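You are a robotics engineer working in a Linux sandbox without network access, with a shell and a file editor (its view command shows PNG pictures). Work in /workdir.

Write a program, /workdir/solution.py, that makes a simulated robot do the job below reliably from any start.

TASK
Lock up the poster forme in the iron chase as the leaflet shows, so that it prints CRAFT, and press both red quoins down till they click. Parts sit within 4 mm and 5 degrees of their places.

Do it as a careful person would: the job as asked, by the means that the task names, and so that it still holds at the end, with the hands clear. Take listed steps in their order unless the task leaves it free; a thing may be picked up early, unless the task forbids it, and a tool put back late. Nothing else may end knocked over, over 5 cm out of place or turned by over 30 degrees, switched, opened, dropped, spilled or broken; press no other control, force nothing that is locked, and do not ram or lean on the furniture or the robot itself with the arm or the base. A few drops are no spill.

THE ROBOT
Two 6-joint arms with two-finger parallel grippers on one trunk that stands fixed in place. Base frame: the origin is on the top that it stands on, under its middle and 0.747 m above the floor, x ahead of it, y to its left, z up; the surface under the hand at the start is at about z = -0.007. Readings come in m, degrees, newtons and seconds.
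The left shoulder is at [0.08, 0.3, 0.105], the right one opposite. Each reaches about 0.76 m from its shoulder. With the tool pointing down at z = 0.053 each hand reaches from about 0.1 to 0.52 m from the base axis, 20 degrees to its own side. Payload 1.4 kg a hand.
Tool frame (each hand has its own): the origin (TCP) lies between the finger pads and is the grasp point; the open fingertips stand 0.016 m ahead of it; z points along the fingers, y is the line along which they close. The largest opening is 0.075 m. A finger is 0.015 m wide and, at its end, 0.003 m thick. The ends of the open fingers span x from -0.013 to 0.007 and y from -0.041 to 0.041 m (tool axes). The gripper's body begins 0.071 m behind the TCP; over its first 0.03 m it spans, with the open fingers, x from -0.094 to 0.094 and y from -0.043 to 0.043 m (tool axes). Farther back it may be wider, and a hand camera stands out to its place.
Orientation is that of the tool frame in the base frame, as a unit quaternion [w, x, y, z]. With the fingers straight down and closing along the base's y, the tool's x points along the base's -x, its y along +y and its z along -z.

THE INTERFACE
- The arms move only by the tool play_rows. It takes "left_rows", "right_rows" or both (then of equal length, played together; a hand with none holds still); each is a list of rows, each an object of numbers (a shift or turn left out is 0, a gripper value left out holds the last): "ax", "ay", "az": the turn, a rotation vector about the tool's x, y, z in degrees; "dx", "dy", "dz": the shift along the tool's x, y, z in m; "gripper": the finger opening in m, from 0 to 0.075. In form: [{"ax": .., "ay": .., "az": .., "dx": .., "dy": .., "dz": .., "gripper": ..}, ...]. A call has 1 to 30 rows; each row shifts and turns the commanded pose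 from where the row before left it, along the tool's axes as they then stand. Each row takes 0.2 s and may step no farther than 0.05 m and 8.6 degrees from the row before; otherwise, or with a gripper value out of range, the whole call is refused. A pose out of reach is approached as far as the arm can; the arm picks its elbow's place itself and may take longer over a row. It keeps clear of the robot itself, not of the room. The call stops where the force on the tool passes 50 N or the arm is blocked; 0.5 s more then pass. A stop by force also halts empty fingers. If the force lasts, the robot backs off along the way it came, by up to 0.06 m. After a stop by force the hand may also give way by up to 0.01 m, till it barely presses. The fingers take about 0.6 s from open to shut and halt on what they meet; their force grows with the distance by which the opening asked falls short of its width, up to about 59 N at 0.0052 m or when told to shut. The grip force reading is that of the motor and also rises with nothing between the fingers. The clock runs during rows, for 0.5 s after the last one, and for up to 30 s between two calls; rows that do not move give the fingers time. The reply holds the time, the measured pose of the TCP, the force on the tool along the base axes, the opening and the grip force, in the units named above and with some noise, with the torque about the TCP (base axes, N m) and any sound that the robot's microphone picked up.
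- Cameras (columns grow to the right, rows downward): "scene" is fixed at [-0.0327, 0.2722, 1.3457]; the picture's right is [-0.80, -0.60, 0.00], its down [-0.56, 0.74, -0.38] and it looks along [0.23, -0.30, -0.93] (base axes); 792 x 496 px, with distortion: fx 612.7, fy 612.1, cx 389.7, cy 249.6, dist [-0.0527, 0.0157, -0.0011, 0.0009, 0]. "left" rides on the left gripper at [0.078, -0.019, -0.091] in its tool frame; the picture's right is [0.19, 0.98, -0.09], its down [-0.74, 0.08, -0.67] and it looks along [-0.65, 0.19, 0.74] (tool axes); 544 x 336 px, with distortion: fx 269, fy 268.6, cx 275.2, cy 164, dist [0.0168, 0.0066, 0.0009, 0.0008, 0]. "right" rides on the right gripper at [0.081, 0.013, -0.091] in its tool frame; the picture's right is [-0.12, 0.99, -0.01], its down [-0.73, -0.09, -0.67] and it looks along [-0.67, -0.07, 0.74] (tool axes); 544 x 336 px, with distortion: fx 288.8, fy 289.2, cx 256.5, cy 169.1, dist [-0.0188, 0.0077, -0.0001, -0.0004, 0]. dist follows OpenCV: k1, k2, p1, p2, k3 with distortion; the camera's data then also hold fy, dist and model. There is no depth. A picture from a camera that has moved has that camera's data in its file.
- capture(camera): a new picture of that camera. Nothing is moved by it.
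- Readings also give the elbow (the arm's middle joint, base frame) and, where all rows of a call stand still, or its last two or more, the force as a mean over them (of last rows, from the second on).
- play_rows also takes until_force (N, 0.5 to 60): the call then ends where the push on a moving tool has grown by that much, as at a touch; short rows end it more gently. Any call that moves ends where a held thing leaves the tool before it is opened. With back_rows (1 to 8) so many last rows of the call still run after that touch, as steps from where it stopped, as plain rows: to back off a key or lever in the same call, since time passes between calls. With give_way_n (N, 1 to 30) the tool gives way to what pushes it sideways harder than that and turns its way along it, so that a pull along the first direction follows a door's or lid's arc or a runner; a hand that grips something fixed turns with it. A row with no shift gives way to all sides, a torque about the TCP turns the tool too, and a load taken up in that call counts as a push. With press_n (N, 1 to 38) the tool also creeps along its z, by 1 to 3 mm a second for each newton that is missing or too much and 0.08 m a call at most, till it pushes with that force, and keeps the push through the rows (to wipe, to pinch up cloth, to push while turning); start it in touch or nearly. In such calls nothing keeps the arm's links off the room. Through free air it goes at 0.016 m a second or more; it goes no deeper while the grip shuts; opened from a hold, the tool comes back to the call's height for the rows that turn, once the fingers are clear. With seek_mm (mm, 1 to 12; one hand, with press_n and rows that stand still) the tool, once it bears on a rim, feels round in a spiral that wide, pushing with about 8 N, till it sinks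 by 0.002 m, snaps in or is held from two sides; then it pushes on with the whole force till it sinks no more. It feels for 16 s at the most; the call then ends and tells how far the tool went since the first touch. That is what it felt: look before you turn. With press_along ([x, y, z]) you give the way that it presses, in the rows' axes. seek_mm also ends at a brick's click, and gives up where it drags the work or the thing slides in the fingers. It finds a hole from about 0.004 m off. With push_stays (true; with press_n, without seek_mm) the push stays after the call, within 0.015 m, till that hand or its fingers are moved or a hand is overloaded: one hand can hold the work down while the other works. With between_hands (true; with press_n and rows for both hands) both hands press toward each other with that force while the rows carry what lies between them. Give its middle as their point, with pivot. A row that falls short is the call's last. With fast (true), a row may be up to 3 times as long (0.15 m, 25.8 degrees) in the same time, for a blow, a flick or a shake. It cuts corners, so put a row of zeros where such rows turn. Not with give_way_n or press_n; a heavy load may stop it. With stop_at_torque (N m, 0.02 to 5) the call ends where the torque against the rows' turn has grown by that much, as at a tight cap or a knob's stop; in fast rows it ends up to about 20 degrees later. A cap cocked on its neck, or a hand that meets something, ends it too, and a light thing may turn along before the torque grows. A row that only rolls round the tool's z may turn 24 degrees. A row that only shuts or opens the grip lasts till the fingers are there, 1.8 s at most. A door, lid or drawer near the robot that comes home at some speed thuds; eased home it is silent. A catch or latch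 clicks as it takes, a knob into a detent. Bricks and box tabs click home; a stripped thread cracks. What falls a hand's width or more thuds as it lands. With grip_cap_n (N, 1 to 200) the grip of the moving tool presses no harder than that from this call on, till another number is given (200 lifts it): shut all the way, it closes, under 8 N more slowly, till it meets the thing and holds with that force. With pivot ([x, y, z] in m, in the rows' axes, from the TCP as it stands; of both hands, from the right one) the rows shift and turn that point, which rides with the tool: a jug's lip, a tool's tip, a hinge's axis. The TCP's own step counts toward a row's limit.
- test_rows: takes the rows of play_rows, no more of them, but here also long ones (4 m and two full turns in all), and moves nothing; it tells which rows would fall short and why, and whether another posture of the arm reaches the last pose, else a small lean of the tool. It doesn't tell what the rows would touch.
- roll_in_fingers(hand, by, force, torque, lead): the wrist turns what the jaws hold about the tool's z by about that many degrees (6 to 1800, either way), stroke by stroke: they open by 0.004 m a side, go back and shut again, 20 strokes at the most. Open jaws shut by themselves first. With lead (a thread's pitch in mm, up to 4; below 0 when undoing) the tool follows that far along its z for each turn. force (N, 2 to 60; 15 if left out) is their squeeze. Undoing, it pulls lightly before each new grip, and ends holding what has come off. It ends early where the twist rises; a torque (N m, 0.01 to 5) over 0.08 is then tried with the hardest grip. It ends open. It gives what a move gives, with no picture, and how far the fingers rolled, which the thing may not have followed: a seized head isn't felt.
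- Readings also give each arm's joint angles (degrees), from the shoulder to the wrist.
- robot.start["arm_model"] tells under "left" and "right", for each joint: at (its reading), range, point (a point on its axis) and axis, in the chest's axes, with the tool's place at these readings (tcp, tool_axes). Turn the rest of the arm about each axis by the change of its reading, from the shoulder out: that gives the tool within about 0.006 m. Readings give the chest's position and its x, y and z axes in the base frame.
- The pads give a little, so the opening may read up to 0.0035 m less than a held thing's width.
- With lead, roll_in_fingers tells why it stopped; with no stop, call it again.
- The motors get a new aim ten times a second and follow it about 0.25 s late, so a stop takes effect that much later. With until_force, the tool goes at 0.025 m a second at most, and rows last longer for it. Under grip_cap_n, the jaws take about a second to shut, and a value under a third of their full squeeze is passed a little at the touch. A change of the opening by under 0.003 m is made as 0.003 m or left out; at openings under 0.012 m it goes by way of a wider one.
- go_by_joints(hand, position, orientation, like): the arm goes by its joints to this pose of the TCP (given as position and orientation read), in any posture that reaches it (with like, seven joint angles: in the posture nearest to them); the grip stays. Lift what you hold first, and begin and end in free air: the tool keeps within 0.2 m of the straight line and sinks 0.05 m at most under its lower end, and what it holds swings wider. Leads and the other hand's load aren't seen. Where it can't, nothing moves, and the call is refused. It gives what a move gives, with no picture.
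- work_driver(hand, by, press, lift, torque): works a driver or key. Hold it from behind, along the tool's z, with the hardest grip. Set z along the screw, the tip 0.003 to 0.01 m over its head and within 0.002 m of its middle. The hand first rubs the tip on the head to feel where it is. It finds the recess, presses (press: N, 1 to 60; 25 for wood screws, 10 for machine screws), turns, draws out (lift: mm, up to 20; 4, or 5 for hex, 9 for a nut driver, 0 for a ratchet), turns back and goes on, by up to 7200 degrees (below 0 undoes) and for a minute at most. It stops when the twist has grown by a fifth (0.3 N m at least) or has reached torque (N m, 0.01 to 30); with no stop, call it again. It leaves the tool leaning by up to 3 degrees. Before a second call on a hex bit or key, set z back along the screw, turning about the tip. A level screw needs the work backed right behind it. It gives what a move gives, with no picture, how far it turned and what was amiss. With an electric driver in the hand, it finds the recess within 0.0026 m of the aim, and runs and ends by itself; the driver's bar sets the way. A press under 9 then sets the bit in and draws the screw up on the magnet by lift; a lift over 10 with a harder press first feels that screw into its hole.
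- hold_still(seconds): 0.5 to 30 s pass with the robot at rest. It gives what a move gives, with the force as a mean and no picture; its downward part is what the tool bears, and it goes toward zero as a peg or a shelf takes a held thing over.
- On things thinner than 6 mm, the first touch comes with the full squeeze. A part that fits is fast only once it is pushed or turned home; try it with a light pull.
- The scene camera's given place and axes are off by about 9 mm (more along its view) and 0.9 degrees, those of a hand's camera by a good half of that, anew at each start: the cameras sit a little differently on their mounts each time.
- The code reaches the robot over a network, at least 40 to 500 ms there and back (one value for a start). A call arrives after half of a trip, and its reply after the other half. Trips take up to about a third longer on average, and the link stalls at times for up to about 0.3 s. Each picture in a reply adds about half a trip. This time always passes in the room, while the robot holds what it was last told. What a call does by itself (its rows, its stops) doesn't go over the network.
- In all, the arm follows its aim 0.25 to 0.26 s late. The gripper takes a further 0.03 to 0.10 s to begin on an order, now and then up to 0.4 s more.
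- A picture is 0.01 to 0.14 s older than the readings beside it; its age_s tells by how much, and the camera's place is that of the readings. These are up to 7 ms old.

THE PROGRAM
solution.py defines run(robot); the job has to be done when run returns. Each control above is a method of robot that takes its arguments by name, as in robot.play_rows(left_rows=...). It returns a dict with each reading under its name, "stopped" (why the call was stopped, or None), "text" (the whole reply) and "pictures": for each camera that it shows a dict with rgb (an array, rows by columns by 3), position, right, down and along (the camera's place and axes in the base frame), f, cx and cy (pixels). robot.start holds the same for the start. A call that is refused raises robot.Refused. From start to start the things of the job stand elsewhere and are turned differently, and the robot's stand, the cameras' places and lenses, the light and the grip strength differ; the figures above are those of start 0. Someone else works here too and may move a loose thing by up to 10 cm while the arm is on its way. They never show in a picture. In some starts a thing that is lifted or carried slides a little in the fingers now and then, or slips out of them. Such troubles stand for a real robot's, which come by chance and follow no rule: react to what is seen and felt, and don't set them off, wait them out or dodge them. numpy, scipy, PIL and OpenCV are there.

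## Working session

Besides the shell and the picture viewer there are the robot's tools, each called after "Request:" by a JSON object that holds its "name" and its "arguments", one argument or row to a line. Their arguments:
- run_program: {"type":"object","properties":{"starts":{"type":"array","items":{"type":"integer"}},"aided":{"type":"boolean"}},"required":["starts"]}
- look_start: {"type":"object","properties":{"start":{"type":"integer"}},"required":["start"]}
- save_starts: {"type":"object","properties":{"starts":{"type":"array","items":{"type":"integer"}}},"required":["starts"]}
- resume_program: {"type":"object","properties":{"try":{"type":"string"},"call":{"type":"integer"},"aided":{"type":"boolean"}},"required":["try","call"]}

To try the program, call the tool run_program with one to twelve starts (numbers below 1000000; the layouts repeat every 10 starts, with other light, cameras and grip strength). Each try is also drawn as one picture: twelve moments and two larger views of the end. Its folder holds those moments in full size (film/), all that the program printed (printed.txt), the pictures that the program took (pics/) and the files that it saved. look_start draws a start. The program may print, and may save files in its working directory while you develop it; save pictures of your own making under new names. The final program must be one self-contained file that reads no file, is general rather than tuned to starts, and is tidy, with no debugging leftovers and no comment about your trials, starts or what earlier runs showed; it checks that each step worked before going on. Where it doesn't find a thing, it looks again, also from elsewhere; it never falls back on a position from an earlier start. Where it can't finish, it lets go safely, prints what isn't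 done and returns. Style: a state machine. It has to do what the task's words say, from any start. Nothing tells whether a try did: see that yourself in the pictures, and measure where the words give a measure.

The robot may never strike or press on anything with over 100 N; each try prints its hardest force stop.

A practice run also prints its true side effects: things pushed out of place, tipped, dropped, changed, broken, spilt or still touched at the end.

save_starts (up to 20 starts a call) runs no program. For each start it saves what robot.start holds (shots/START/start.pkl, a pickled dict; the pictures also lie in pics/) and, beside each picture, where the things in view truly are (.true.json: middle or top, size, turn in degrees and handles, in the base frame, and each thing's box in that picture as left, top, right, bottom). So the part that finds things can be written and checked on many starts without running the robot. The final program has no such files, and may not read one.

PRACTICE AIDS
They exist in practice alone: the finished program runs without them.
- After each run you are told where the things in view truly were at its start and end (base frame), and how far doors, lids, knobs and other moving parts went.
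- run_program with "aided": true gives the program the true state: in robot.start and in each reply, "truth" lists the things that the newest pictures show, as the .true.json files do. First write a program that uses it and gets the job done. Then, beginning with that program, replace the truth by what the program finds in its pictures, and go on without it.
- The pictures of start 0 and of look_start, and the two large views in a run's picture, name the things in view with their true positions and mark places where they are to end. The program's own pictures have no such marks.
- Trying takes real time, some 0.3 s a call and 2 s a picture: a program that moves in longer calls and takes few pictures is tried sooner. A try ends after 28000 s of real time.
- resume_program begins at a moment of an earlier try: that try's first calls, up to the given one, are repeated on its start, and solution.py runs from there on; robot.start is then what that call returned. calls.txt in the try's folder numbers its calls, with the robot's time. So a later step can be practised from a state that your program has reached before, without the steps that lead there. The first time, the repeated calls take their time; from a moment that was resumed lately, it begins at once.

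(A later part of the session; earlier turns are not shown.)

```bash
cd /workdir; for s in 54 57 60 62 66 69; do f=runs/043_start$s/log.txt; echo "== $s inj $(grep -c INJECT $f) right $(grep -c '\] RIGHT' $f) survey $(grep -c '\] SURVEY' $f)"; grep END $f | grep -o "true ([^;]*" | tr '\n' ' ' | sed 's/true //g'; echo; grep " press \|snap" $f | sed 's/.*press \([0-9]*\) .*, \([-0-9.]*\)\]/\1:\2/; s/.*snap.*/SNAP/' | tr '\n' ' '; echo; done
```

```text
== 54 inj 6 right 3 survey 1
(-1.2 -0.3) 0 z4 t0 (-1.2 -0.1) 0 z4 t0 (-1.4 -0.2) 0 z4 t0 (-0.7 -0.2) 0 z4 t0 (-0.1 0.2) 0 z4 t0 (-0.4 0.3) 0 z4 t0 (-0.2 -1.1) 0 z4 t0 (0.1 -0.6) 0 z4 t0 (0.3 0.3) 0 z4 t0 (0.3 -0.2) 1 z4 t0 (0.4 -1.5) 0 z4 t0 
8:9.0 11:9.2 14:13.2 SNAP 17:14.9 8:8.1 11:11.2 14:13.2 17:15.8 20:19.2 SNAP 23:22.4 
== 57 inj 5 right 0 survey 1
(-0.6 0.2) 0 z3 t0 (-0.5 -0.5) 0 z3 t0 (-0.4 -0.8) 0 z3 t0 (-0.4 -0.4) 0 z3 t0 (-0.6 -0.6) 0 z3 t0 (0.3 -0.1) 0 z3 t0 (0.0 -0.8) 0 z3 t0 (-0.1 -0.8) 0 z3 t0 (0.4 0.1) 0 z3 t0 (0.0 -0.4) 0 z4 t0 (0.5 -1.1) 0 z4 t0 
8:6.8 11:10.1 SNAP 14:11.9 8:7.2 11:11.3 14:13.5 SNAP 17:15.7 
== 60 inj 6 right 2 survey 1
(0.1 0.3) 0 z4 t0 (-0.8 -0.7) 0 z4 t0 (-0.0 -0.7) 0 z4 t0 (-0.5 0.2) 0 z4 t0 (-0.2 -0.3) 0 z4 t0 (0.4 0.5) 0 z4 t0 (0.2 -0.8) 0 z4 t0 (-0.2 -0.5) 0 z4 t0 (0.5 -0.2) 0 z4 t0 (0.9 -0.5) 1 z4 t0 (0.5 -0.7) 0 z4 t0 
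8:8.2 11:11.1 14:12.2 17:15.4 SNAP 20:17.3 8:5.0 11:9.6 SNAP 14:12.5 
== 62 inj 9 right 2 survey 1
(-0.0 0.8) 0 z4 t0 (-0.7 1.0) 0 z4 t0 (0.1 0.6) 0 z4 t0 (-0.2 0.3) 0 z4 t0 (0.3 0.6) 0 z4 t0 (0.0 0.4) 0 z4 t0 (0.2 0.3) 0 z4 t0 (-0.1 0.1) 0 z4 t0 (0.9 -1.2) 0 z4 t0 (0.1 -0.4) 0 z4 t0 (0.2 -0.3) 0 z5 t0 
SNAP 8:8.0 SNAP 8:7.8 
== 66 inj 8 right 4 survey 2
(-0.8 0.8) 0 z4 t0 (-0.5 -0.5) 0 z4 t0 (-0.7 0.2) 0 z4 t0 (-0.4 0.1) 0 z4 t0 (-0.2 0.6) 0 z4 t0 (0.2 0.5) 0 z4 t0 (0.1 -0.1) 0 z4 t0 (-0.2 -0.7) 0 z4 t0 (0.2 -0.2) 0 z4 t0 (0.6 0.8) 1 z4 t0 (-0.2 -0.8) 0 z4 t0 
8:8.9 11:11.0 14:12.6 17:16.4 20:18.3 23:20.3 SNAP 26:24.2 8:8.5 11:11.4 14:13.5 17:15.7 20:18.0 SNAP 23:21.0 
== 69 inj 7 right 4 survey 2
(0.4 0.8) 0 z4 t0 (-0.5 0.3) 0 z4 t0 (-0.1 0.8) 0 z4 t0 (0.2 0.4) 0 z4 t0 (0.5 0.4) 0 z4 t0 (-0.2 0.2) 0 z4 t0 (0.4 -0.3) 0 z4 t0 (0.3 -0.2) 0 z4 t0 (0.8 -0.4) 0 z4 t0 (0.3 -0.1) 0 z4 t0 (0.5 -0.5) 0 z4 t0 
8:6.9 11:10.5 14:13.3 17:15.5 20:17.7 23:19.9 SNAP 26:23.0 8:5.2 11:11.2 14:15.1 17:16.3 SNAP 20:20.7 
```

```bash
cd /workdir; cat build.sh; cat src/a_geo.py src/b_shapes.py
```

```text
#!/bin/bash
# ./build.sh -> lib.py + solution.py with dev wrapper;  ./build.sh final -> clean solution.py
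cd /workdir; cat src/[a-h]_*.py > lib.py
if [ "$1" = final ]; then cp lib.py solution.py; else cat lib.py src/z_dev.py > solution.py; fi
"""Locks up the poster forme: sets CRAFT in the chase and presses both quoins home.

The hand cameras measure everything. Shape models are matched to their pictures, and
a Kalman filter turns the matches into the places of the things and the errors of the
arms. Lengths are in metres, angles in radians, and the table top is z = 0.
"""
import contextlib
import enum
import functools
import itertools
from collections import Counter, namedtuple

import cv2
import numpy as np
from scipy import ndimage
from scipy.optimize import linprog
from scipy.spatial.transform import Rotation

MM = 0.001
DEG = np.pi / 180


# ------------------------------------------------------------------ geometry

def rotation(axis, angle):
    """A rotation matrix about the x, y or z axis (0, 1, 2). Like most of this section it takes arrays too."""
    i, j = (axis + 1) % 3, (axis + 2) % 3
    R = np.zeros(np.shape(angle) + (3, 3))
    R[..., axis, axis] = 1
    R[..., i, i] = R[..., j, j] = np.cos(angle)
    R[..., j, i] = np.sin(angle)
    R[..., i, j] = -R[..., j, i]
    return R


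rx, ry, rz = (functools.partial(rotation, axis) for axis in range(3))


def frame(R=np.eye(3), p=(0, 0, 0)):
    T = np.zeros(np.broadcast_shapes(R.shape[:-2], np.shape(p)[:-1]) + (4, 4))
    T[..., :3, :3], T[..., :3, 3], T[..., 3, 3] = R, p, 1
    return T


def shift(x=0.0, y=0.0, z=0.0):
    return frame(p=(x, y, z))


def inv(T):
    return np.linalg.inv(T)


def apply(T, points):
    return np.asarray(points) @ T[:3, :3].T + T[:3, 3]


def motion(step):
    """The transform for a step given as (rotation vector, translation)."""
    return frame(cv2.Rodrigues(np.array(step[:3], float))[0], step[3:6])


def step_of(T):
    R = T[:3, :3]
    axis = np.array([R[2, 1] - R[1, 2], R[0, 2] - R[2, 0], R[1, 0] - R[0, 1]]) / 2
    sine, cosine = np.linalg.norm(axis), (np.trace(R) - 1) / 2
    if cosine < -0.9:
        turn = Rotation.from_matrix(R).as_rotvec()
    else:
        turn = axis * (np.arctan2(sine, cosine) / sine if sine > 1e-12 else 1)
    return np.concatenate([turn, T[:3, 3]])


def adjoint(T):
    """Turns a step in the frame T into the same step in the frame that T is given in."""
    A = np.zeros((6, 6))
    A[:3, :3] = A[3:, 3:] = T[:3, :3]
    A[3:, :3] = np.cross(T[:3, 3], T[:3, :3].T).T
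    return A


def yaw_of(T):
    return np.arctan2(T[1, 0], T[0, 0])


def tilt_of(T):
    return np.arccos(np.clip(T[2, 2], -1, 1))


def wrap(angle, period=2 * np.pi):
    return (angle + period / 2) % period - period / 2


def unit(v):
    return v / (np.linalg.norm(v, axis=-1, keepdims=True) + 1e-12)


# ---------------------------------------------------------------- kinematics

SIDE = {'left': 1, 'right': -1}
OTHER = {'left': 'right', 'right': 'left'}
SHOULDER = {hand: np.array([0.06, 0.3 * side, 0.1047]) for hand, side in SIDE.items()}
LIMITS = np.radians([[-148, 173], [-88, 118], [24, 175], [-88, 88], [2, 178], [-118, 118]])
DOWN = np.diag([-1.0, 1.0, -1.0])
WRIST_TO_TOOL = frame(DOWN, (-0.044, 0, -0.1663))
TOOL_TO_WRIST = inv(WRIST_TO_TOOL)
LINK_MASSES = np.array([1.47, 0.98, 0.47, 0.4, 0.7])
LINK_CENTRES = np.array([(0, 0, .132, 1), (.12, 0, .054, 1), (.03, 0, -.06, 1), (0, 0, 0, 1), (-.01, 0, -.075, 1)])


def links(hand, q):
    """The frames of the six links and of the tool."""
    s, q = SIDE[hand], np.moveaxis(q, -1, 0)
    chain = [frame(rz(-s * q[0]), SHOULDER[hand]), frame(ry(q[1]), (0.02, 0, 0)),
             frame(ry(q[2] - np.pi / 2), (0, 0, 0.264)), frame(ry(q[3] - np.pi / 2), (0.245, 0, 0.06)),
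             frame(rx(s * (q[4] - np.pi / 2)), (0, 0, -0.074)), frame(rz(s * q[5])), WRIST_TO_TOOL]
    return np.stack(list(itertools.accumulate(chain, np.matmul)), -3)


def forward(hand, q):
    return links(hand, q)[..., -1, :, :]


def inverse(hand, T):
    """The joint angles for a tool pose. Beyond the arm's length the elbow comes out straight."""
    s = SIDE[hand]
    wrist = T @ TOOL_TO_WRIST
    x, y, z = np.moveaxis(wrist[..., :3, 3] - SHOULDER[hand], -1, 0)
    heading = np.arctan2(y, x)
    M = rz(-heading) @ wrist[..., :3, :3]
    pitch, spin = np.arctan2(M[..., 0, 2], M[..., 2, 2]), np.arctan2(M[..., 1, 0], M[..., 1, 1])
    roll = -np.arcsin(np.clip(M[..., 1, 2], -1, 1))
    r, z = np.hypot(x, y) - 0.02 + 0.074 * np.sin(pitch), z + 0.074 * np.cos(pitch)
    upper, fore = 0.264, np.hypot(0.245, 0.06)
    bend = np.arccos(np.clip((r * r + z * z - upper ** 2 - fore ** 2) / (2 * upper * fore), -1, 1))
    shoulder = np.arctan2(r, z) - np.arctan2(fore * np.sin(bend), upper + fore * np.cos(bend))
    elbow = bend + np.arctan2(0.06, 0.245)
    return np.stack([-s * heading, shoulder, elbow, pitch - shoulder - elbow + np.pi, s * roll + np.pi / 2, s * spin], -1)


def joint_axes(hand, L):
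    s = SIDE[hand]
    return np.stack([sign * L[..., k, :3, axis] for k, (sign, axis) in
                     enumerate([(-s, 2), (1, 1), (1, 1), (1, 1), (s, 0), (s, 2)])], -2)


def gravity_torque(hand, q):
    L = links(hand, q)
    axes = joint_axes(hand, L)
    centres = (L[..., 1:6, :3, :] @ LINK_CENTRES[..., None])[..., 0]
    carried = LINK_MASSES * (np.arange(1, 6) >= np.arange(6)[:, None])
    moment = carried @ centres - carried.sum(1)[:, None] * L[..., :6, :3, 3]
    return 9.81 * (moment[..., 0] * axes[..., 1] - moment[..., 1] * axes[..., 0])


def tool_reading(reply, hand):
    w, x, y, z = reply[hand + '_orientation']
    return frame(Rotation.from_quat([x, y, z, w]).as_matrix(), reply[hand + '_position'])


def joint_reading(reply, hand):
    return np.radians(np.delete(reply[hand + '_joint angles'], 2))


def camera_reading(picture):
    axes = np.array([picture['right'], picture['down'], picture['along']]).T
    return frame(Rotation.from_matrix(axes).as_matrix(), picture['position'])


# -------------------------------------------------------------------- shapes
# Outlines are in millimetres at nominal size; the common scale is measured in the run.

TABLE, WOOD, WOOD_SIDE, INK, RED, RED_SIDE, IRON, PLATE, YELLOW, BLACK = range(10)
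SHADED = {WOOD: WOOD_SIDE, RED: RED_SIDE}
CUES = np.array([(0, 0, 0), (1, 0, .1), (.9, 0, -.5), (.1, 0, -.35), (0, 1, -.1), (0, 1, -.6),
                 (0, 0, -.3), (0, 0, .2), (1, 0, .1), (0, 0, -.5)], 'f4')
BEVEL = 0.15
Face = namedtuple('Face', 'loops normal material')


class Shape:
    """A solid made of flat faces, with points along the edges that pictures are matched to."""

    def __init__(self, faces, edges=None, boxes=None):
        self.faces = [Face([np.array(loop) * MM for loop in f.loops], f.normal, f.material) for f in faces]
        keys = [(f.material, int(np.argmax(np.r_[f.normal, -f.normal]))) for f in faces]
        tints = sorted(set(keys))
        self.tint = [tints.index(key) for key in keys]
        self.materials = [material for material, _ in tints]
        loops = [np.array(loop) for f in faces for loop in f.loops]
        if edges is None:
            edges = sorted({tuple(sorted((tuple(a), tuple(b)))) for loop in loops for a, b in pairs(loop)})
        points, tangents = [], []
        for a, b in np.array(edges, float):
            count = max(1, int(np.linalg.norm(b - a) / 1.5))
            points += [a + (b - a) * (k + 0.5) / count for k in range(count)]
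            tangents += [unit(b - a)] * count
        self.points, self.tangents = np.array(points) * MM, np.array(tangents)
        low, high = np.vstack(loops).min(0) * MM, np.vstack(loops).max(0) * MM
        self.size = high - low
        self.corners = np.array(list(itertools.product(*zip(low, high))))
        self.boxes = np.array(boxes) * MM if boxes else [(low, high)]


def pairs(loop):
    return zip(loop, np.roll(loop, -1, axis=0))


def oblong(width, depth, x=0, y=0):
    return [(x + a * width / 2, y + b * depth / 2) for a, b in ((1, -1), (1, 1), (-1, 1), (-1, -1))]


def raised(loop, z):
    return np.array([(x, y, z) for x, y in loop], float)


def lid(loops, z, material, up=1):
    return [Face([raised(loop, z) for loop in loops], np.array([0.0, 0.0, up]), material)]


def walls(lower, z0, upper, z1, material):
    quads = [(a, b, d, c) for (a, b), (c, d) in zip(pairs(raised(lower, z0)), pairs(raised(upper, z1)))]
    return [Face([q], unit(np.cross(q[2] - q[0], q[3] - q[1])), SHADED.get(material, material)) for q in quads]


def loft(sections, material):
    faces = lid([sections[0][0]], sections[0][1], material, -1) + lid([sections[-1][0]], sections[-1][1], material)
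    return faces + [f for a, b in zip(sections, sections[1:]) for f in walls(*a, *b, material)]


def block(sections, material):
    """A solid through oblong sections (length, width, height), drawn a hair small for its rounded edges."""
    top = sections[-1][2]
    return loft([(oblong(x - 2 * BEVEL, y - 2 * BEVEL), np.clip(z, BEVEL, top - BEVEL)) for x, y, z in sections], material)


def type_block(width, depth, *outlines):
    loops = [np.reshape(outline, (-1, 2)) for outline in outlines]
    body = block([(width, depth, 0), (width, depth, 20.3)], WOOD)
    return Shape(body + lid(loops, 23.3, INK) + [f for loop in loops for f in walls(loop, 20.3 - BEVEL, loop, 23.3, WOOD)])


def strip(length):
    return Shape(block([(length, 17, 0), (length, 17, 16)], WOOD))


def quoin(length):
    return Shape(block([(length, 15, 0), (length, 20, 11), (length, 20, 22)], RED))


def chase():
    outer, inner = oblong(236, 168), oblong(200, 132)[::-1]
    faces = lid([outer, inner], 16, IRON) + walls(outer, 0, outer, 16, IRON) + walls(inner, 4, inner, 16, IRON)
    for material, (x, y, z), size in MARKS:
        faces += lid([oblong(*size, x, y)], z, material)
    bars = [((-118, y, 0), (118, y + 18, 16)) for y in (-84, 66)] + [((x, -84, 0), (x + 18, 84, 16)) for x in (-118, 100)]
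    return Shape(faces + lid([inner], 4, PLATE), boxes=bars + [((-100, -66, 0), (100, 66, 4))])


@functools.lru_cache(64)
def gripper(opening):
    """The hand in tool axes. Only the fingers' outline toward the camera is matched."""
    cuts = [(-64, -62, 7.2, 23.6), (-56.3, -62, 6.9, 23.6), (-13.4, -31.7, 5.7, 6.8), (15.3, -7.7, 4.5, 2.6)]
    faces, edges = loft([(oblong(90, 86, -31), -75), (oblong(90, 86, -31), -64)], BLACK), []
    for side in (1, -1):
        pad = side * opening / 2
        faces += loft([(oblong(front - back, thick, (front + back) / 2, pad + side * thick / 2), z)
                       for z, back, front, thick in cuts], BLACK)
        line = [(front, pad + side * thick, z) for z, _, front, thick in cuts[1:]]
        line += [(4.5, pad, 15.3), (-7.7, pad, 15.3), (-31.7, pad, -13.4)][:3 if opening > 20 else 1]
        edges += zip(line, line[1:])
    return Shape(faces, edges)


MARKS = [(RED, (-77.5, 75.4, 16.2), (46, 12.8)), (YELLOW, (-18.7, -56, 4.2), (96, 16)),
         (YELLOW, (90.3, 10.4, 4.2), (16, 51.6))]
SHAPES = {
    'chase': chase(),
    'long strip': strip(161.7),
    'short strip': strip(110.2),
    'long quoin': quoin(100),
    'short quoin': quoin(56),
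    'arrow': type_block(161.7, 25.4, [-77, 0, -51, -10.2, -53.5, -3.6, 46, -3.6, 55.5, -9.3, 77.5, -9.3, 69, 0,
                                      77.5, 9.3, 55.5, 9.3, 46, 3.6, -53.5, 3.6, -51, 10.2]),
    'T': type_block(29.2, 50.8, [6.1, -23.8, 6.1, 14.2, 13, 14.2, 13, 23.8, -13, 23.8, -13, 14.2, -6.1, 14.2,
                                 -6.1, -23.8]),
    'F': type_block(27.6, 50.8, [12.2, -23.8, 12.2, 23.8, -12.2, 23.8, -12.2, 14.2, -.2, 14.2, -.2, 6.6, -11.4, 6.6,
                                 -11.4, -2.8, -.2, -2.8, -.2, -23.8]),
    'A': type_block(37.9, 50.8, [17.3, -23.8, 11.5, 23.8, -11.5, 23.8, -17.3, -23.8, -4.6, -23.8, -3.7, -16.2,
                                 3.7, -16.2, 4.6, -23.8], [2.6, -8.6, -2.6, -8.6, 0, 16]),
    'R': type_block(34.5, 50.8, [15.6, -23.8, 15.6, 23.8, -5, 23.8, -10.3, 22.9, -13.4, 20.7, -15.2, 16.9, -15.7, 11.5,
                                 -15.2, 6.1, -13.9, 3.3, -11.3, 1.5, -14, -.6, -15.4, -5.2, -15.4, -23.8, -2.6, -23.8,
                                 -2.6, -3.3, 2.2, -2.6, 2.2, -23.8], [2.3, 6, -3.1, 6.7, -3.1, 14.3, 2.3, 14.9]),
    'C': type_block(31, 50.8, [0, -24.3, 7, -23, 12, -18.8, 14, -11, 14, 11, 12, 18.8, 7, 23, 0, 24.3, -7, 23,
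                               -12, 19, -14, 12, -14, 5, -2.7, 5, -2.6, 15, 2.6, 15, 2.6, -15, -2.6, -15, -2.7, -3.4,
                               -14, -3.4, -14, -11, -12, -18.8, -7, -23]),
    'E': type_block(26.2, 50.8, [11.5, -23.8, 11.5, 23.8, -11, 23.8, -11, 14.2, .3, 14.2, .3, 5.2, -10.5, 5.2,
                                 -10.5, -4, .3, -4, .3, -14.2, -11.5, -14.2, -11.5, -23.8]),
    'K': type_block(36.2, 50.8, [16.5, -23.8, 16.5, 23.8, 3.8, 23.8, 3.8, 5, -1.8, 23.8, -14.8, 23.8, -7.8, 2.3,
                                 -16.5, -23.8, -3, -23.8, 3.7, -2.5, 3.7, -23.8]),
}
FLOOR, TYPE_HIGH = 4 * MM, 27.3 * MM
LETTERS = tuple('TFARCEK')
SPARE_LETTERS = ('E', 'K')
PLAIN = ('long strip', 'short strip', 'long quoin', 'short quoin')
RIB_PITCH = 4.03 * MM


def toppling(kind, lie):
    """The axis and the quarter turns by which a thing has toppled: lie 0 is upright, 1 to 3 rolled, 4 and 5 on end."""
    axis = int(SHAPES[kind].size.argmax())
    return (axis, lie) if lie < 4 else (1 - axis, 2 * lie - 7)


@functools.lru_cache(None)
def shape_of(kind, lie):
    shape = SHAPES.get(kind)
    if not lie:
        return shape
    axis, quarters = toppling(kind, lie)
    R = rotation(axis, quarters * np.pi / 2).round()
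    corners = shape.corners @ R.T
    foot, lit, faces = (*corners.mean(0)[:2], corners[:, 2].min()), {side: top for top, side in SHADED.items()}, []
    for loops, normal, material in shape.faces:
        lighting = lit if R[2] @ normal > 0.9 else SHADED
        faces.append(Face([(loop @ R.T - foot) / MM for loop in loops], R @ normal, lighting.get(material, material)))
    return Shape(faces)
```

```bash
cd /workdir; cat src/c_vision.py
```

```text
# -------------------------------------------------------------------- vision

Item = namedtuple('Item', 'shape pose scale')
Match = namedtuple('Match', 'pose scale information gradient support count misfit residue weakest')
NEAREST = 0.02
CONTRAST = np.array([[.33, .34, .33], [.8, -.8, 0], [.35, .35, -.7]], 'f4')


def sample(image, uv):
    flat = np.ascontiguousarray(uv, 'f4').reshape(len(uv), -1, 2)
    values = cv2.remap(image, flat, None, cv2.INTER_LINEAR, borderMode=cv2.BORDER_REPLICATE)
    return values.reshape(uv.shape[:-1] + image.shape[2:])


def blur(image, sigma):
    return cv2.GaussianBlur(image, (0, 0), sigma)


def disc(radius):
    return cv2.getStructuringElement(cv2.MORPH_ELLIPSE, (2 * radius + 1, 2 * radius + 1))


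def grow(mask, radius):
    return cv2.dilate(mask.astype('u1'), disc(radius)) > 0


def shrink(mask, radius):
    return cv2.erode(mask.astype('u1'), disc(radius)) > 0


def in_front(loop):
    """The part of a polygon that lies before the camera."""
    if loop[:, 2].min() > NEAREST:
        return loop
    points = []
    for a, b in pairs(loop):
        points += [a] * bool(a[2] > NEAREST)
        if (a[2] > NEAREST) != (b[2] > NEAREST):
            points.append(a + (b - a) * (NEAREST - a[2]) / (b[2] - a[2]))
    return np.reshape(points, (-1, 3))


class Picture:
    """An undistorted picture. All poses given to it are in its camera's frame."""

    def __init__(self, data, gains=(1, 1, 1)):
        self.height, self.width = data['rgb'].shape[:2]
        self.whole = np.zeros(2, int), np.array([self.width, self.height])
        self.f, self.centre = data['f'], np.array([data['cx'], data['cy']])
        ideal = np.array([[self.f, 0, data['cx']], [0, self.f, data['cy']], [0, 0, 1]])
        lens = ideal.copy()
        lens[1, 1] = data.get('fy', self.f)
        maps = cv2.initUndistortRectifyMap(lens, np.array(data.get('dist', [0] * 5), float), None, ideal,
                                           (self.width, self.height), cv2.CV_32FC1)
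        self.rgb = cv2.remap(data['rgb'], *maps, cv2.INTER_CUBIC, borderMode=cv2.BORDER_REPLICATE).astype('f4')
        self.valid = np.pad(((maps[0] > 5) & (maps[0] < self.width - 6) & (maps[1] > 5)
                             & (maps[1] < self.height - 6))[6:-6, 6:-6], 6)
        self.tones = self.rgb @ CONTRAST.T
        self.clear = self.valid
        self.balance(gains)

    def balance(self, gains):
        """Works out the cues (wood or yellow, red, lightness) under this white balance."""
        smooth = blur(self.rgb, 0.7)
        burnt = np.clip((smooth.max(2, keepdims=True) - 235) / 15, 0, 1)
        smooth = smooth * np.float32(gains)
        self.level = np.median(smooth[:self.height // 2])
        r, g, b = np.log(smooth + 0.06 * self.level).transpose(2, 0, 1)
        light = (r + g + b) / 3 - np.log(self.level)
        self.hues = np.dstack([r - g, g - b, light])
        plain = np.float32((np.abs(light) < 0.45) & (r - b < 0.1))
        sums = blur(np.dstack([plain * (r - b), plain * light, plain])[::8, ::8], 5)
        usual = cv2.resize(sums[..., :2] / (sums[..., 2:] + 0.02), (self.width, self.height))
        light = light - usual[..., 1]
        red = np.clip((r - g - 0.45 * np.maximum(g - b, 0) - 0.18) / 0.15, 0, 1)
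        warm = np.clip((r - b - usual[..., 0] + 0.3 * np.minimum(light, 0) - 0.09 - 0.1 * burnt[..., 0]) / 0.15, 0, 1)
        self.tinted = np.maximum(warm, red)
        self.cues = np.dstack([warm * (1 - cv2.dilate(red, disc(2))), red, np.clip(0.7 * light, -0.9, 0.4)])

    def project(self, points):
        return points[..., :2] / np.maximum(points[..., 2:], 0.005) * self.f + self.centre

    def rays(self, uv):
        return np.concatenate([(uv - self.centre) / self.f, np.ones(np.shape(uv)[:-1] + (1,))], -1)

    def lookup(self, mask, points):
        x, y = np.moveaxis(np.rint(self.project(points)).astype(int), -1, 0)
        return mask[y.clip(0, self.height - 1), x.clip(0, self.width - 1)] & (points[..., 2] > NEAREST)

    def window(self, item, margin):
        points = apply(item.pose, item.shape.corners * item.scale)
        if points[:, 2].min() < NEAREST:
            points = apply(item.pose, item.shape.points * item.scale)
            points = points[points[:, 2] >= min(NEAREST, points[:, 2].max())]
        uv = self.project(points)
        low = np.clip(uv.min(0) - margin, 0, (self.width - 2, self.height - 2)).astype(int)
        return low, np.clip(uv.max(0) + margin, low + 2, (self.width, self.height)).astype(int)

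    def flow(self, pose, points, normals):
        """How far the edge points move along their picture normals per step of the pose."""
        P = apply(pose, points)
        pull = np.c_[normals, -(normals * P[:, :2]).sum(1) / P[:, 2]] * (self.f / P[:, 2:]) @ pose[:3, :3]
        return np.c_[np.cross(points, pull), pull]


class Sketch:
    """What a window of a picture would show of the items; the first item is the subject."""

    def __init__(self, picture, items, window=None, fine=3):
        self.picture, self.subject, self.fine = picture, items[0], fine
        self.low, high = window or picture.window(items[0], 12)
        self.size = high - self.low
        self.crop = np.s_[self.low[1]:high[1], self.low[0]:high[0]]
        self.labels = np.zeros(self.size[::-1] * fine, 'i2')
        self.nearness = np.zeros(self.labels.shape, 'f4')
        materials = [TABLE]
        for item in items:
            a, b = picture.window(item, 1)
            if (a < high).all() and (b > self.low).all():
                for face, tint in zip(item.shape.faces, item.shape.tint):
                    self.draw(face, item, len(materials) + tint)
            materials += item.shape.materials
        self.materials = np.array(materials)
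        self.coarse = np.ascontiguousarray(self.labels[fine // 2::fine, fine // 2::fine])
        self.own = (self.coarse > 0) & (self.coarse <= len(items[0].shape.materials))

    def to_grid(self, uv):
        return (uv - self.low + 0.5) * self.fine - 0.5

    def draw(self, face, item, label):
        normal = item.pose[:3, :3] @ face.normal
        distance = face.normal @ face.loops[0][0] * item.scale + normal @ item.pose[:3, 3]
        if distance > -1e-4:
            return
        loops = [in_front(apply(item.pose, loop * item.scale)) for loop in face.loops]
        loops = [self.to_grid(self.picture.project(loop)) for loop in loops if len(loop)]
        if not loops:
            return
        x0, y0 = corner = np.maximum(loops[0].min(0), 0).astype(int)
        x1, y1 = np.minimum(loops[0].max(0) + 2, self.size * self.fine).astype(int)
        if x0 >= x1 or y0 >= y1:
            return
        inside = np.zeros((y1 - y0, x1 - x0), 'u1')
        cv2.fillPoly(inside, [np.rint((loop - corner) * 16).astype('i4') for loop in loops], 1, shift=4)
        cx, cy = self.to_grid(self.picture.centre)
        a, b = normal[:2] / (distance * self.picture.f * self.fine)
        near = (np.float32(a * (np.arange(x0, x1) - cx) + normal[2] / distance)
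                + np.float32(b * (np.arange(y0, y1) - cy))[:, None])
        front = inside.view(bool) & (near > self.nearness[y0:y1, x0:x1])
        np.copyto(self.nearness[y0:y1, x0:x1], near, where=front)
        np.copyto(self.labels[y0:y1, x0:x1], label, where=front)

    def paint(self, colours, sigma, shading=1):
        fine = np.take(colours, self.labels, axis=0) * shading
        return blur(cv2.resize(fine, tuple(self.size), interpolation=cv2.INTER_AREA), sigma)

    def imitation(self):
        """The sketch in the tones and the shadows that each label has in the real picture."""
        tones, near = self.picture.tones[self.crop], grow(self.own, 7) & self.picture.clear[self.crop]
        pure = (cv2.dilate(self.coarse, disc(1)) == cv2.erode(self.coarse, disc(1))) & near
        colours = np.tile(np.median(tones[::4, ::4], axis=(0, 1)), (len(self.materials), 1))
        present = np.unique(self.coarse[near])
        for label in present:
            area = (self.coarse == label) & near
            colours[label] = np.median(tones[area & pure if (area & pure).sum() > 5 else area], axis=0)
        ratio = np.log((tones[..., 0].clip(0) + 3) / (colours[self.coarse, 0].clip(0) + 3))

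        def local_mean(area, sigma, default):
            cells = cv2.resize(np.dstack([ratio * area, area]), tuple(self.size // 3 + 1), interpolation=cv2.INTER_AREA)
            total, weight = np.moveaxis(blur(cells, sigma), -1, 0)
            return (total + 0.02 * default) / (weight + 0.02)

        shading = np.tile(local_mean(pure, 4, 0), (len(colours), 1, 1))
        for label in present:
            shading[label] = local_mean(pure & (self.coarse == label), 3, shading[label])
        own = self.subject.shape.materials
        if INK in own:
            wood = colours[1 + self.subject.shape.tint[1]]
            colours[1 + own.index(INK)] = np.minimum(colours[1 + own.index(INK)], wood * (0.8, 0.8, 0.6))
        rows, columns = (np.arange(n) // (3 * self.fine) for n in self.labels.shape)
        return self.paint(colours, 0.8, np.exp(shading)[self.labels, rows[:, None], columns, None])

    def edges(self):
        """The subject's visible edge points, with their places and normals in the picture."""
        shape, pose, scale = self.subject
        P = apply(pose, shape.points * scale)
        uv = self.picture.project(P)
        along = self.picture.project(P + shape.tangents @ pose[:3, :3].T * MM) - uv
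        behind = sample(cv2.erode(self.nearness, np.ones((3, 3))), np.rint(self.to_grid(uv)))
        seen = self.picture.lookup(self.picture.clear, P) & (behind * (P[:, 2] - 0.8 * MM) < 1)
        seen &= np.linalg.norm(along, axis=1) * P[:, 2] > 0.3 * MM * self.picture.f
        index = np.flatnonzero(seen)
        index = index[np.unique((uv[index] // 2.5) @ (1, 1000), return_index=True)[1]]
        index = np.sort(index)[::1 + len(index) // 500]
        return shape.points[index] * scale, uv[index], unit(along[index])[:, ::-1] * (1, -1)


def search(picture, item, others, spread):
    """The pose within the covariance `spread` whose edges best meet those of the cues."""
    sketch = Sketch(picture, [item] + others, fine=1)
    points, uv, normals = sketch.edges()
    if len(points) < 8:
        return item.pose
    model = sketch.paint(CUES[sketch.materials], 1.0)
    jump = sample(model, uv - sketch.low + 2 * normals) - sample(model, uv - sketch.low - 2 * normals)
    keep = np.flatnonzero(np.linalg.norm(jump, axis=1) > 0.2)
    if len(keep) < 8:
        return item.pose
    keep = keep[::1 + len(keep) // 110]
    points, normals, jump = points[keep], normals[keep], jump[keep]
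    values, vectors = np.linalg.eigh(spread)
    root = vectors * np.sqrt(np.maximum(values, 0))
    reach = np.sqrt(((picture.flow(item.pose, points, normals) @ root) ** 2).sum(1).mean())
    random, best, width = np.random.default_rng(0), np.zeros((1, 6)), 1.3
    while reach * width > 1.2:
        count = 2500 if reach * width > 8 else 500
        trials = np.vstack([best, best[random.integers(len(best), size=count)] + random.normal(0, width, (count, 6))])
        steps = trials @ root.T
        moved = points @ Rotation.from_rotvec(steps[:, :3]).as_matrix().transpose(0, 2, 1) + steps[:, None, 3:]
        uv = picture.project(apply(item.pose, moved))
        gap = np.clip(reach * width / 3, 2, 5)
        cues = blur(picture.cues, gap / 2.5)
        met = ((sample(cues, uv + gap * normals) - sample(cues, uv - gap * normals)) * jump).sum(2) / (jump ** 2).sum(1)
        score = np.clip(met, -0.3, 0.8) @ unit(np.linalg.norm(jump, axis=1)) / np.sqrt(len(jump))
        best = trials[np.argsort(0.003 * (trials ** 2).sum(1) - score)[:12]]
        width /= 2.5
    return item.pose @ motion(root @ best[0])


def refine(picture, item, others, spread, rounds=((5, 3), (2, 2))):
    """Fits the pose by sliding the sketch's edge profiles over the picture. None if out of sight."""
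    pose, stiffness = item.pose, np.linalg.inv(spread + 1e-12 * np.eye(6))
    taps = np.arange(-2.5, 2.6, 0.5)
    for ranges in rounds:
        sketch = Sketch(picture, [item._replace(pose=pose)] + others)
        points, uv, normals = sketch.edges()
        if len(points) < 10:
            return None
        painted = sketch.imitation()
        model = sample(painted, (uv - sketch.low)[:, None] + normals[:, None] * taps[:, None])
        model -= model.mean(1, keepdims=True)
        power = np.sqrt((model ** 2).sum((1, 2)))
        keep = np.linalg.norm(np.diff(model[:, 3:8], axis=1), axis=2).sum(1) > 0.06 * picture.level
        if keep.sum() < 10:
            return None
        points, normals, model, power = points[keep], normals[keep], model[keep], power[keep]
        trust = np.minimum((power + np.sqrt((model[..., 1:] ** 2).sum((1, 2)))) / (0.5 * picture.level), 1)
        rows = np.arange(len(points))
        for reach in ranges:
            uv = picture.project(apply(pose, points))
            line = uv[:, None] + normals[:, None] * np.arange(-reach - 3, reach + 3.1, 0.5)[:, None]
            real = sum(sample(picture.tones, line + (normals[:, ::-1] * (a, -a))[:, None]) for a in (-.7, .7)) / 2
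            real = np.lib.stride_tricks.sliding_window_view(real, len(taps), axis=1)
            real = real - real.mean(3, keepdims=True)
            norm = np.sqrt((real ** 2).sum((2, 3)) + (0.3 * power[:, None]) ** 2) * power[:, None]
            likeness = np.einsum('nsct,ntc->ns', real, model) / norm
            peak = likeness[:, 1:-1].argmax(1) + 1
            a, b, c = (likeness[rows, peak + k] for k in (-1, 0, 1))
            slide = (peak + np.clip(0.5 * (a - c) / (a - 2 * b + c - 1e-6), -1, 1)) / 2 - reach - 0.5
            found, aim = trust * ((b > 0.6) & (b >= a) & (b >= c)), uv + normals * slide[:, None]
            for _ in range(4):
                error = ((picture.project(apply(pose, points)) - aim) * normals).sum(1)
                flow = picture.flow(pose, points, normals)
                weight = found / (1 + (3.5 * error / reach) ** 2) * min(1, 30 / trust.sum()) / 0.5 ** 2
                information, gradient = flow.T @ (flow * weight[:, None]), flow.T @ (error * weight)
                step = -np.linalg.solve(information + stiffness, gradient + stiffness @ step_of(inv(item.pose) @ pose))
                pose, gradient = pose @ motion(step), gradient + information @ step
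    area = grow(sketch.own, 3) & picture.clear[sketch.crop]
    if not area.any():
        return None
    tinted, seen = CUES[sketch.materials, :2].sum(1)[sketch.coarse], picture.tinted[sketch.crop]
    least = tinted - 0.5 * np.isin(sketch.materials, list(SHADED.values()))[sketch.coarse]
    misfit = np.abs(seen - np.clip(seen, cv2.erode(least, disc(1)), cv2.dilate(tinted, disc(2))))[area].mean()
    tones = picture.tones[sketch.crop]
    residue = np.sqrt(((tones - painted)[area] ** 2).mean() / (tones[area].var(0).mean() + 1))
    size = picture.f / apply(pose, points)[:, 2]
    met, facing = found * (np.abs(error) < np.maximum(1, 0.7 * MM * size)), (flow[:, 3:5] / size[:, None]) ** 2
    support = min(met.sum() / trust.sum(), 0.2 + ((met @ facing + 1) / (trust @ facing + 1)).min())
    sides = np.c_[facing * (points[:, :2] > 0), facing * (points[:, :2] < 0)]
    weakest = ((met @ sides + 1) / (trust @ sides + 1)).min()
    return Match(pose, item.scale, information, gradient, support, len(points), misfit, residue, weakest)


def locate(picture, item, others, spread):
    return refine(picture, item._replace(pose=search(picture, item, others, spread)), others, spread)


def rank(picture, candidates, margin, scenery=()):
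    """Slides each candidate over the scenery: (how much more it explains, the share of it met, pose) for each."""
    low, high = picture.window(candidates[0], 40)
    around = np.s_[low[1]:high[1], low[0]:high[0]]
    ground = np.median(np.append(picture.cues[around][picture.clear[around], 2], np.float32(0)))
    dark = np.clip((ground - picture.cues[..., 2] - 0.05) / 0.25, 0, 1) * (1 - picture.cues[..., :2].sum(2))
    signs = np.dstack([picture.cues[..., :2], 0.6 * dark])
    expected = np.c_[CUES[:, :2], 0.6 * (CUES.sum(1) < 0), CUES.any(1)].astype('f4')

    def painted(items, window, fine):
        sketch = Sketch(picture, items, window, fine)
        return np.dsplit(sketch.paint(expected[sketch.materials], 0.8), [3])

    known = painted(scenery, picture.whole, 1)[0] if scenery else 0 * signs
    signs = np.dstack([signs, np.ones_like(dark), (known * (2 * signs - known)).sum(2)]) * picture.clear[..., None]
    signs = np.pad(signs, ((margin, margin), (margin, margin), (0, 0)))
    results = []
    for item in candidates:
        low, high = picture.window(item, 2)
        model, cover = painted([item], (low, high), 2 if (high - low).max() < 70 else 1)
        energy = (model ** 2).sum(2)
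        region, pattern = signs[low[1]:high[1] + 2 * margin, low[0]:high[0] + 2 * margin], np.dstack([2 * model, -energy, -cover])
        _, gain, _, at = cv2.minMaxLoc(sum(cv2.matchTemplate(region[..., layers].copy(), pattern[..., layers].copy(), cv2.TM_CCORR)
                                           for layers in (np.s_[:3], np.s_[3:])))
        slide = (np.array(at) - margin) * item.pose[2, 3] / picture.f
        results.append((gain, gain / (energy.sum() + 1), shift(*slide) @ item.pose))
    return results
```

```bash
cd /workdir; sed -n 1,300p src/d_world.py
```

```text
# --------------------------------------------------------------- world model

class Body:
    """A frame with an uncertain pose on its parent: the table (None), a hand or another body."""

    def __init__(self, kind, slot):
        self.kind, self.slot, self.lie = kind, slot, 0
        self.parent, self.pose = None, np.eye(4)

    @property
    def shape(self):
        return shape_of(self.kind, self.lie)


View = namedtuple('View', 'hand joints sway opening picture')
JOINT_ERRORS = np.array([[.06] * 6, [.002, .002, .002, .01, .01, .01], [.003] * 6, [.003] * 6, [.002] * 6])
FOOTPRINT = np.array(list(itertools.product(np.linspace(-1, 1, 15), np.linspace(-1, 1, 7), [0])))


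def looseness(body, place, turn):
    """The covariance of a body that slides and turns on what carries it: a top, or the finger pads."""
    normal = body.pose[1 if body.parent in SIDE else 2, :3]
    spread = np.zeros((6, 6))
    spread[:3, :3] = turn ** 2 * np.outer(normal, normal)
    spread[3:, 3:] = place ** 2 * (np.eye(3) - np.outer(normal, normal))
    return spread


class World:
    """A Kalman filter over the arms' errors, the scale of the job and the poses of its things.

    A joint's true angle is its reading plus an offset, a sag under load, play toward the
    load, play against the last motion, and a drift that fades as the arm moves on.
    """

    def __init__(self, start):
        self.scale, self.P = 1.0, np.array([[0.04 ** 2]])
        self.frames, self.things, self.strays, self.gains = [], [], [], {hand: np.ones(3) for hand in SIDE}
        self.errors, self.error_slot, self.base, self.mount, self.given_mount, self.posture = {}, {}, {}, {}, {}, {}
        for hand in SIDE:
            self.errors[hand], self.error_slot[hand] = np.zeros(JOINT_ERRORS.shape), self.extend(JOINT_ERRORS.size)
            self.given_mount[hand] = inv(tool_reading(start, hand)) @ camera_reading(start['pictures'][hand])
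            self.base[hand] = self.add('base', None, shift(*SHOULDER[hand]))
            self.mount[hand] = self.add('mount', hand, self.given_mount[hand])
            self.forget(self.mount[hand].slot, [.007, .007, .007, .004, .004, .008])
            self.posture[hand] = joint_reading(start, hand)
        self.loosen()

    def extend(self, count):
        self.P = np.pad(self.P, (0, count))
        return slice(len(self.P) - count, len(self.P))

    def forget(self, slot, sigmas):
        self.P[slot] = self.P[:, slot] = 0
        self.P[slot, slot] = np.diag(np.square(sigmas))

    def add(self, kind, parent, pose):
        body = Body(kind, self.extend(6))
        self.frames.append(body)
        if body.shape:
            self.things.append(body)
        self.put(body, parent, pose, 0.05, 0.2)
        return body

    def put(self, body, parent, pose, place, turn):
        body.parent, body.pose = parent, pose
        self.forget(body.slot, np.repeat([.01, 0.7 * MM] if parent in SIDE else [.002, 0.2 * MM], 3))
        self.doubt(body, place, turn)

    def doubt(self, body, place, turn):
        self.P[body.slot, body.slot] += looseness(body, place, turn)

    def loosen(self):
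        """Keeps the estimates but drops their certainty, so that the pictures can be weighed afresh."""
        self.forget(slice(0, 1), [0.04])
        for hand in SIDE:
            self.forget(self.error_slot[hand], JOINT_ERRORS.ravel())
            self.forget(self.base[hand].slot, [.02, .02, .001, .015, .015, .015])
        for body in self.on(None):
            self.put(body, None, flat(body.pose), 0.03, 0.1)

    def pin(self, body):
        """Ties the table's frame to where the body lies now, so that the map does not drift."""
        lever = self.P[:, body.slot][:, 2:5]
        self.P -= lever @ np.linalg.solve(lever[body.slot][2:5] + 1e-8 * np.eye(3), lever.T)

    def all(self, kind):
        return [body for body in self.things if body.kind == kind]

    def on(self, parent):
        return [body for body in self.things if body.parent == parent]

    def lying(self):
        return [body for body in self.things if body.parent not in SIDE]

    def is_stray(self, spot):
        return any(np.linalg.norm((spot - stray)[:2]) < 0.02 for stray in self.strays)

    def joint_causes(self, hand, q, sway):
        torque = gravity_torque(hand, q)
        return np.stack(np.broadcast_arrays(1, torque, np.tanh(torque / 0.05), sway, 1), -2)

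    def joint_error(self, hand, q, sway):
        return (self.errors[hand] * self.joint_causes(hand, q, sway)).sum(-2)

    def stand(self, hand):
        return self.base[hand].pose @ shift(*-SHOULDER[hand])

    def tool(self, hand, q, sway):
        return self.stand(hand) @ forward(hand, q + self.joint_error(hand, q, sway))

    def linearised(self, body, view):
        """The pose of a body (or of the view's hand) over the table, and its derivative by the state."""
        J = np.zeros((6, len(self.P)))
        if body is None:
            return np.eye(4), J
        if body == view.hand:
            causes = self.joint_causes(body, view.joints, view.sway)
            L = self.stand(body) @ links(body, view.joints + (self.errors[body] * causes).sum(0))
            axes = joint_axes(body, L)
            twists = np.c_[axes, np.cross(L[:6, :3, 3], axes)].T
            J[:, self.error_slot[body]] = np.hstack([twists * cause for cause in causes])
            J[:, self.base[body].slot] = adjoint(self.base[body].pose)
            return L[-1], J
        T, J = self.linearised(body.parent, view)
        J[:, body.slot] += adjoint(T @ body.pose)
        return T @ body.pose, J

    def camera(self, view):
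        return self.tool(view.hand, view.joints, view.sway) @ self.mount[view.hand].pose

    def place_of(self, body):
        return body.pose if body.parent is None else body.parent.pose @ body.pose

    def gap(self, points, ignore=()):
        """How far points are from the lying things; negative inside them."""
        gap = np.ones(points.shape[:-1])
        for body in self.lying():
            local = apply(inv(self.place_of(body)), points) / self.scale
            for low, high in body.shape.boxes if body not in ignore else ():
                out = np.maximum(low - local, local - high) * self.scale
                gap = np.minimum(gap, np.linalg.norm(np.maximum(out, 0), axis=-1) + np.minimum(out.max(-1), 0))
        return gap

    def intrusion(self, shape, pose, ignore=()):
        """How deep a part in this pose would stick in other things."""
        return -self.gap(apply(pose, (FOOTPRINT / 2 + (0, 0, 0.35)) * shape.size * self.scale), ignore).min()

    def expect(self, view, body):
        """The body (or the hand) as the view should show it, and the derivative of that pose."""
        (camera, by_camera), (pose, by_pose) = (self.linearised(b, view) for b in (self.mount[view.hand], body))
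        relative, J = inv(camera) @ pose, adjoint(inv(pose)) @ (by_pose - by_camera)
        if body == view.hand:
            return Item(gripper(round(view.opening / MM, 1)), relative, 1), J
        J[3:, 0] = -relative[:3, :3].T @ relative[:3, 3] / self.scale
        return Item(body.shape, relative, self.scale), J

    def scenery(self, view, but=None):
        camera, held = inv(self.camera(view)), inv(self.mount[view.hand].pose)
        items = [Item(b.shape, held @ b.pose if b.parent == view.hand else camera @ self.place_of(b), self.scale)
                 for b in self.things if b is not but and b.parent != OTHER[view.hand]]
        return [item for item in items if apply(item.pose, item.shape.corners)[:, 2].max() > NEAREST]

    def attend(self, view):
        """Makes this the view in hand: the drift fades, and the fingers are masked."""
        keep = 0.97 * np.exp(-np.abs(view.joints - self.posture[view.hand]).max() / (25 * DEG))
        self.posture[view.hand] = view.joints
        drift = slice(self.error_slot[view.hand].stop - 6, self.error_slot[view.hand].stop)
        self.errors[view.hand][-1] *= keep
        self.P[drift] *= keep
        self.P[:, drift] *= keep
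        self.P[drift, drift] += np.diag(JOINT_ERRORS[-1] ** 2) * (1 - keep ** 2)
        view.picture.clear = view.picture.valid & ~grow(covered(view.picture, [self.expect(view, view.hand)[0]]), 5)

    def fuse(self, view, body, match, limit=np.inf):
        """Takes a match in, unless it surprises by more than the limit."""
        item, J = self.expect(view, body)
        lever = self.P @ J.T
        spread = J @ lever
        blend = np.linalg.inv(np.eye(6) + match.information @ spread)
        expected = frame(item.pose[:3, :3], item.pose[:3, 3] * match.scale / item.scale)
        pull = -blend @ (match.information @ step_of(inv(match.pose) @ expected) + match.gradient)
        if pull @ spread @ pull > limit:
            return False
        change = lever @ pull
        self.P -= lever @ blend @ match.information @ lever.T
        self.P = (self.P + self.P.T) / 2
        self.scale += change[0]
        for hand in SIDE:
            self.errors[hand] += change[self.error_slot[hand]].reshape(-1, 6)
        for other in self.frames:
            other.pose = other.pose @ motion(change[other.slot])
        return True

    def in_sight(self, view, body):
        item = self.expect(view, body)[0]
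        return view.picture.lookup(view.picture.clear, apply(item.pose, item.shape.points[::5] * item.scale)).mean()

    def measure(self, view, body, slack=0.0):
        """Looks for the body where it is expected, or up to about `slack` from there: the match or None."""
        if self.in_sight(view, body) < 0.2:
            return None
        for loose in sorted({0.0, slack / 2}):
            item, J = self.expect(view, body)
            turn = min(2 * loose / body.shape.size.max(), 0.15)
            spread = 2 * J @ self.P @ J.T + looseness(body, 0.5 * MM + loose, 0.005 + turn)
            match = locate(view.picture, item, self.scenery(view, body), spread)
            if self.credible(view, body, match) if loose else convincing(match):
                self.doubt(body, loose, turn)
                if self.fuse(view, body, match, 30):
                    return match
        return None

    def credible(self, view, body, match):
        """Whether a match is good enough to show that a body has moved, and puts it where there is room for it."""
        return convincing(match, 0.8) and not (
            isinstance(body.parent, Body) and self.intrusion(body.shape, self.camera(view) @ match.pose, [body]) > 3 * MM)

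    def vouched_for(self, view, body):
        """Whether three of the parts that lie on a body are seen where they should be."""
        return sum(bool(self.measure(view, part)) for part in sorted(self.on(body), key=lambda part: part.kind in PLAIN)) > 2

    def fit_hand(self, views):
        """Finds where the camera sits on the hand, and its white balance, from the grey fingers."""
        greys = []
        for view in views:
            view.picture.clear = view.picture.valid
            item, J = self.expect(view, view.hand)
            match = locate(view.picture, item, [], J @ self.P @ J.T + np.diag([0] * 3 + [MM ** 2] * 3))
            if match and match.support > 0.5:
                self.fuse(view, view.hand, match)
            greys.append(view.picture.rgb[shrink(covered(view.picture, [item]), 10)].mean(0))
        grey = np.mean(greys, 0)
        self.gains[views[0].hand] = grey.mean() / grey


def flat(pose, z=0.0):
    """The pose laid flat at that height."""
    return frame(rz(yaw_of(pose)), (*pose[:2, 3], z))


def covered(picture, items):
    if not items:
        return np.zeros_like(picture.valid)
    return Sketch(picture, items, picture.whole, 1).labels > 0


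def convincing(match, support=0.65):
    return match is not None and match.count > 20 and match.support > support and match.misfit < 0.4 * match.support ** 2


def merit(match):
    return match.support - 2 * match.residue if match else -np.inf


# ------------------------------------------------------------ finding things

Blob = namedtuple('Blob', 'uv spot length width whole')
Fall = namedtuple('Fall', 'score lie pose matches')


def on_plane(camera, picture, uv, z):
    rays = picture.rays(uv) @ camera[:3, :3].T
    return camera[:3, 3] + rays * (z - camera[2, 3]) / np.minimum(rays[..., 2:], -1e-3)


def blobs(camera, picture, mask):
    """The patches of a mask that could be parts lying within reach."""
    found, inner = [], shrink(picture.clear, 2)
    for contour in cv2.findContours(mask.astype('u1'), cv2.RETR_EXTERNAL, cv2.CHAIN_APPROX_NONE)[0]:
        uv = contour[:, 0]
        middle, sides, _ = cv2.minAreaRect(on_plane(camera, picture, uv, 0.015)[:, :2].astype('f4'))
        spot = np.array([*middle, 0.015])
        near = min(np.linalg.norm(spot[:2] - shoulder[:2]) for shoulder in SHOULDER.values()) < 0.63
        steep = np.linalg.norm(spot - camera[:3, 3]) < 1.9 * camera[2, 3]
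        if near and steep and spot[0] > -0.08 and 0.025 < max(sides) < 0.3 and 0.008 < min(sides) < 0.13:
            found.append(Blob(picture.project(apply(inv(camera), spot)), spot, max(sides), min(sides),
                              inner[uv[:, 1], uv[:, 0]].all()))
    return found


def free_spread(pose, tilt, turn, across, along):
    """A covariance that is wider along the line of sight."""
    sight = unit(pose[:3, :3].T @ pose[:3, 3])
    spread = np.diag(np.square([tilt, tilt, turn, across, across, across]))
    spread[3:, 3:] += np.outer(sight, sight) * along ** 2
    return spread


def find_chase(world, views):
    """Finds the chase by the red mark on its rim, or near where it was: (view, match) or None."""
    guesses, mark = [], shift(*np.multiply(MARKS[0][1], -MM * world.scale))
    for view in views:
        camera, picture = world.camera(view), view.picture
        picture.clear = picture.clear & ~grow(covered(picture, [world.expect(view, b)[0] for b in world.on(view.hand)]), 8)
        seeds = [([frame(rz(a * DEG), blob.spot) @ mark for a in range(0, 360, 8)], 8)
                 for blob in blobs(camera, picture, (picture.cues[..., 1] > 0.5) & picture.clear)
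                 if blob.length < 0.07 and blob.width < 0.025]
```

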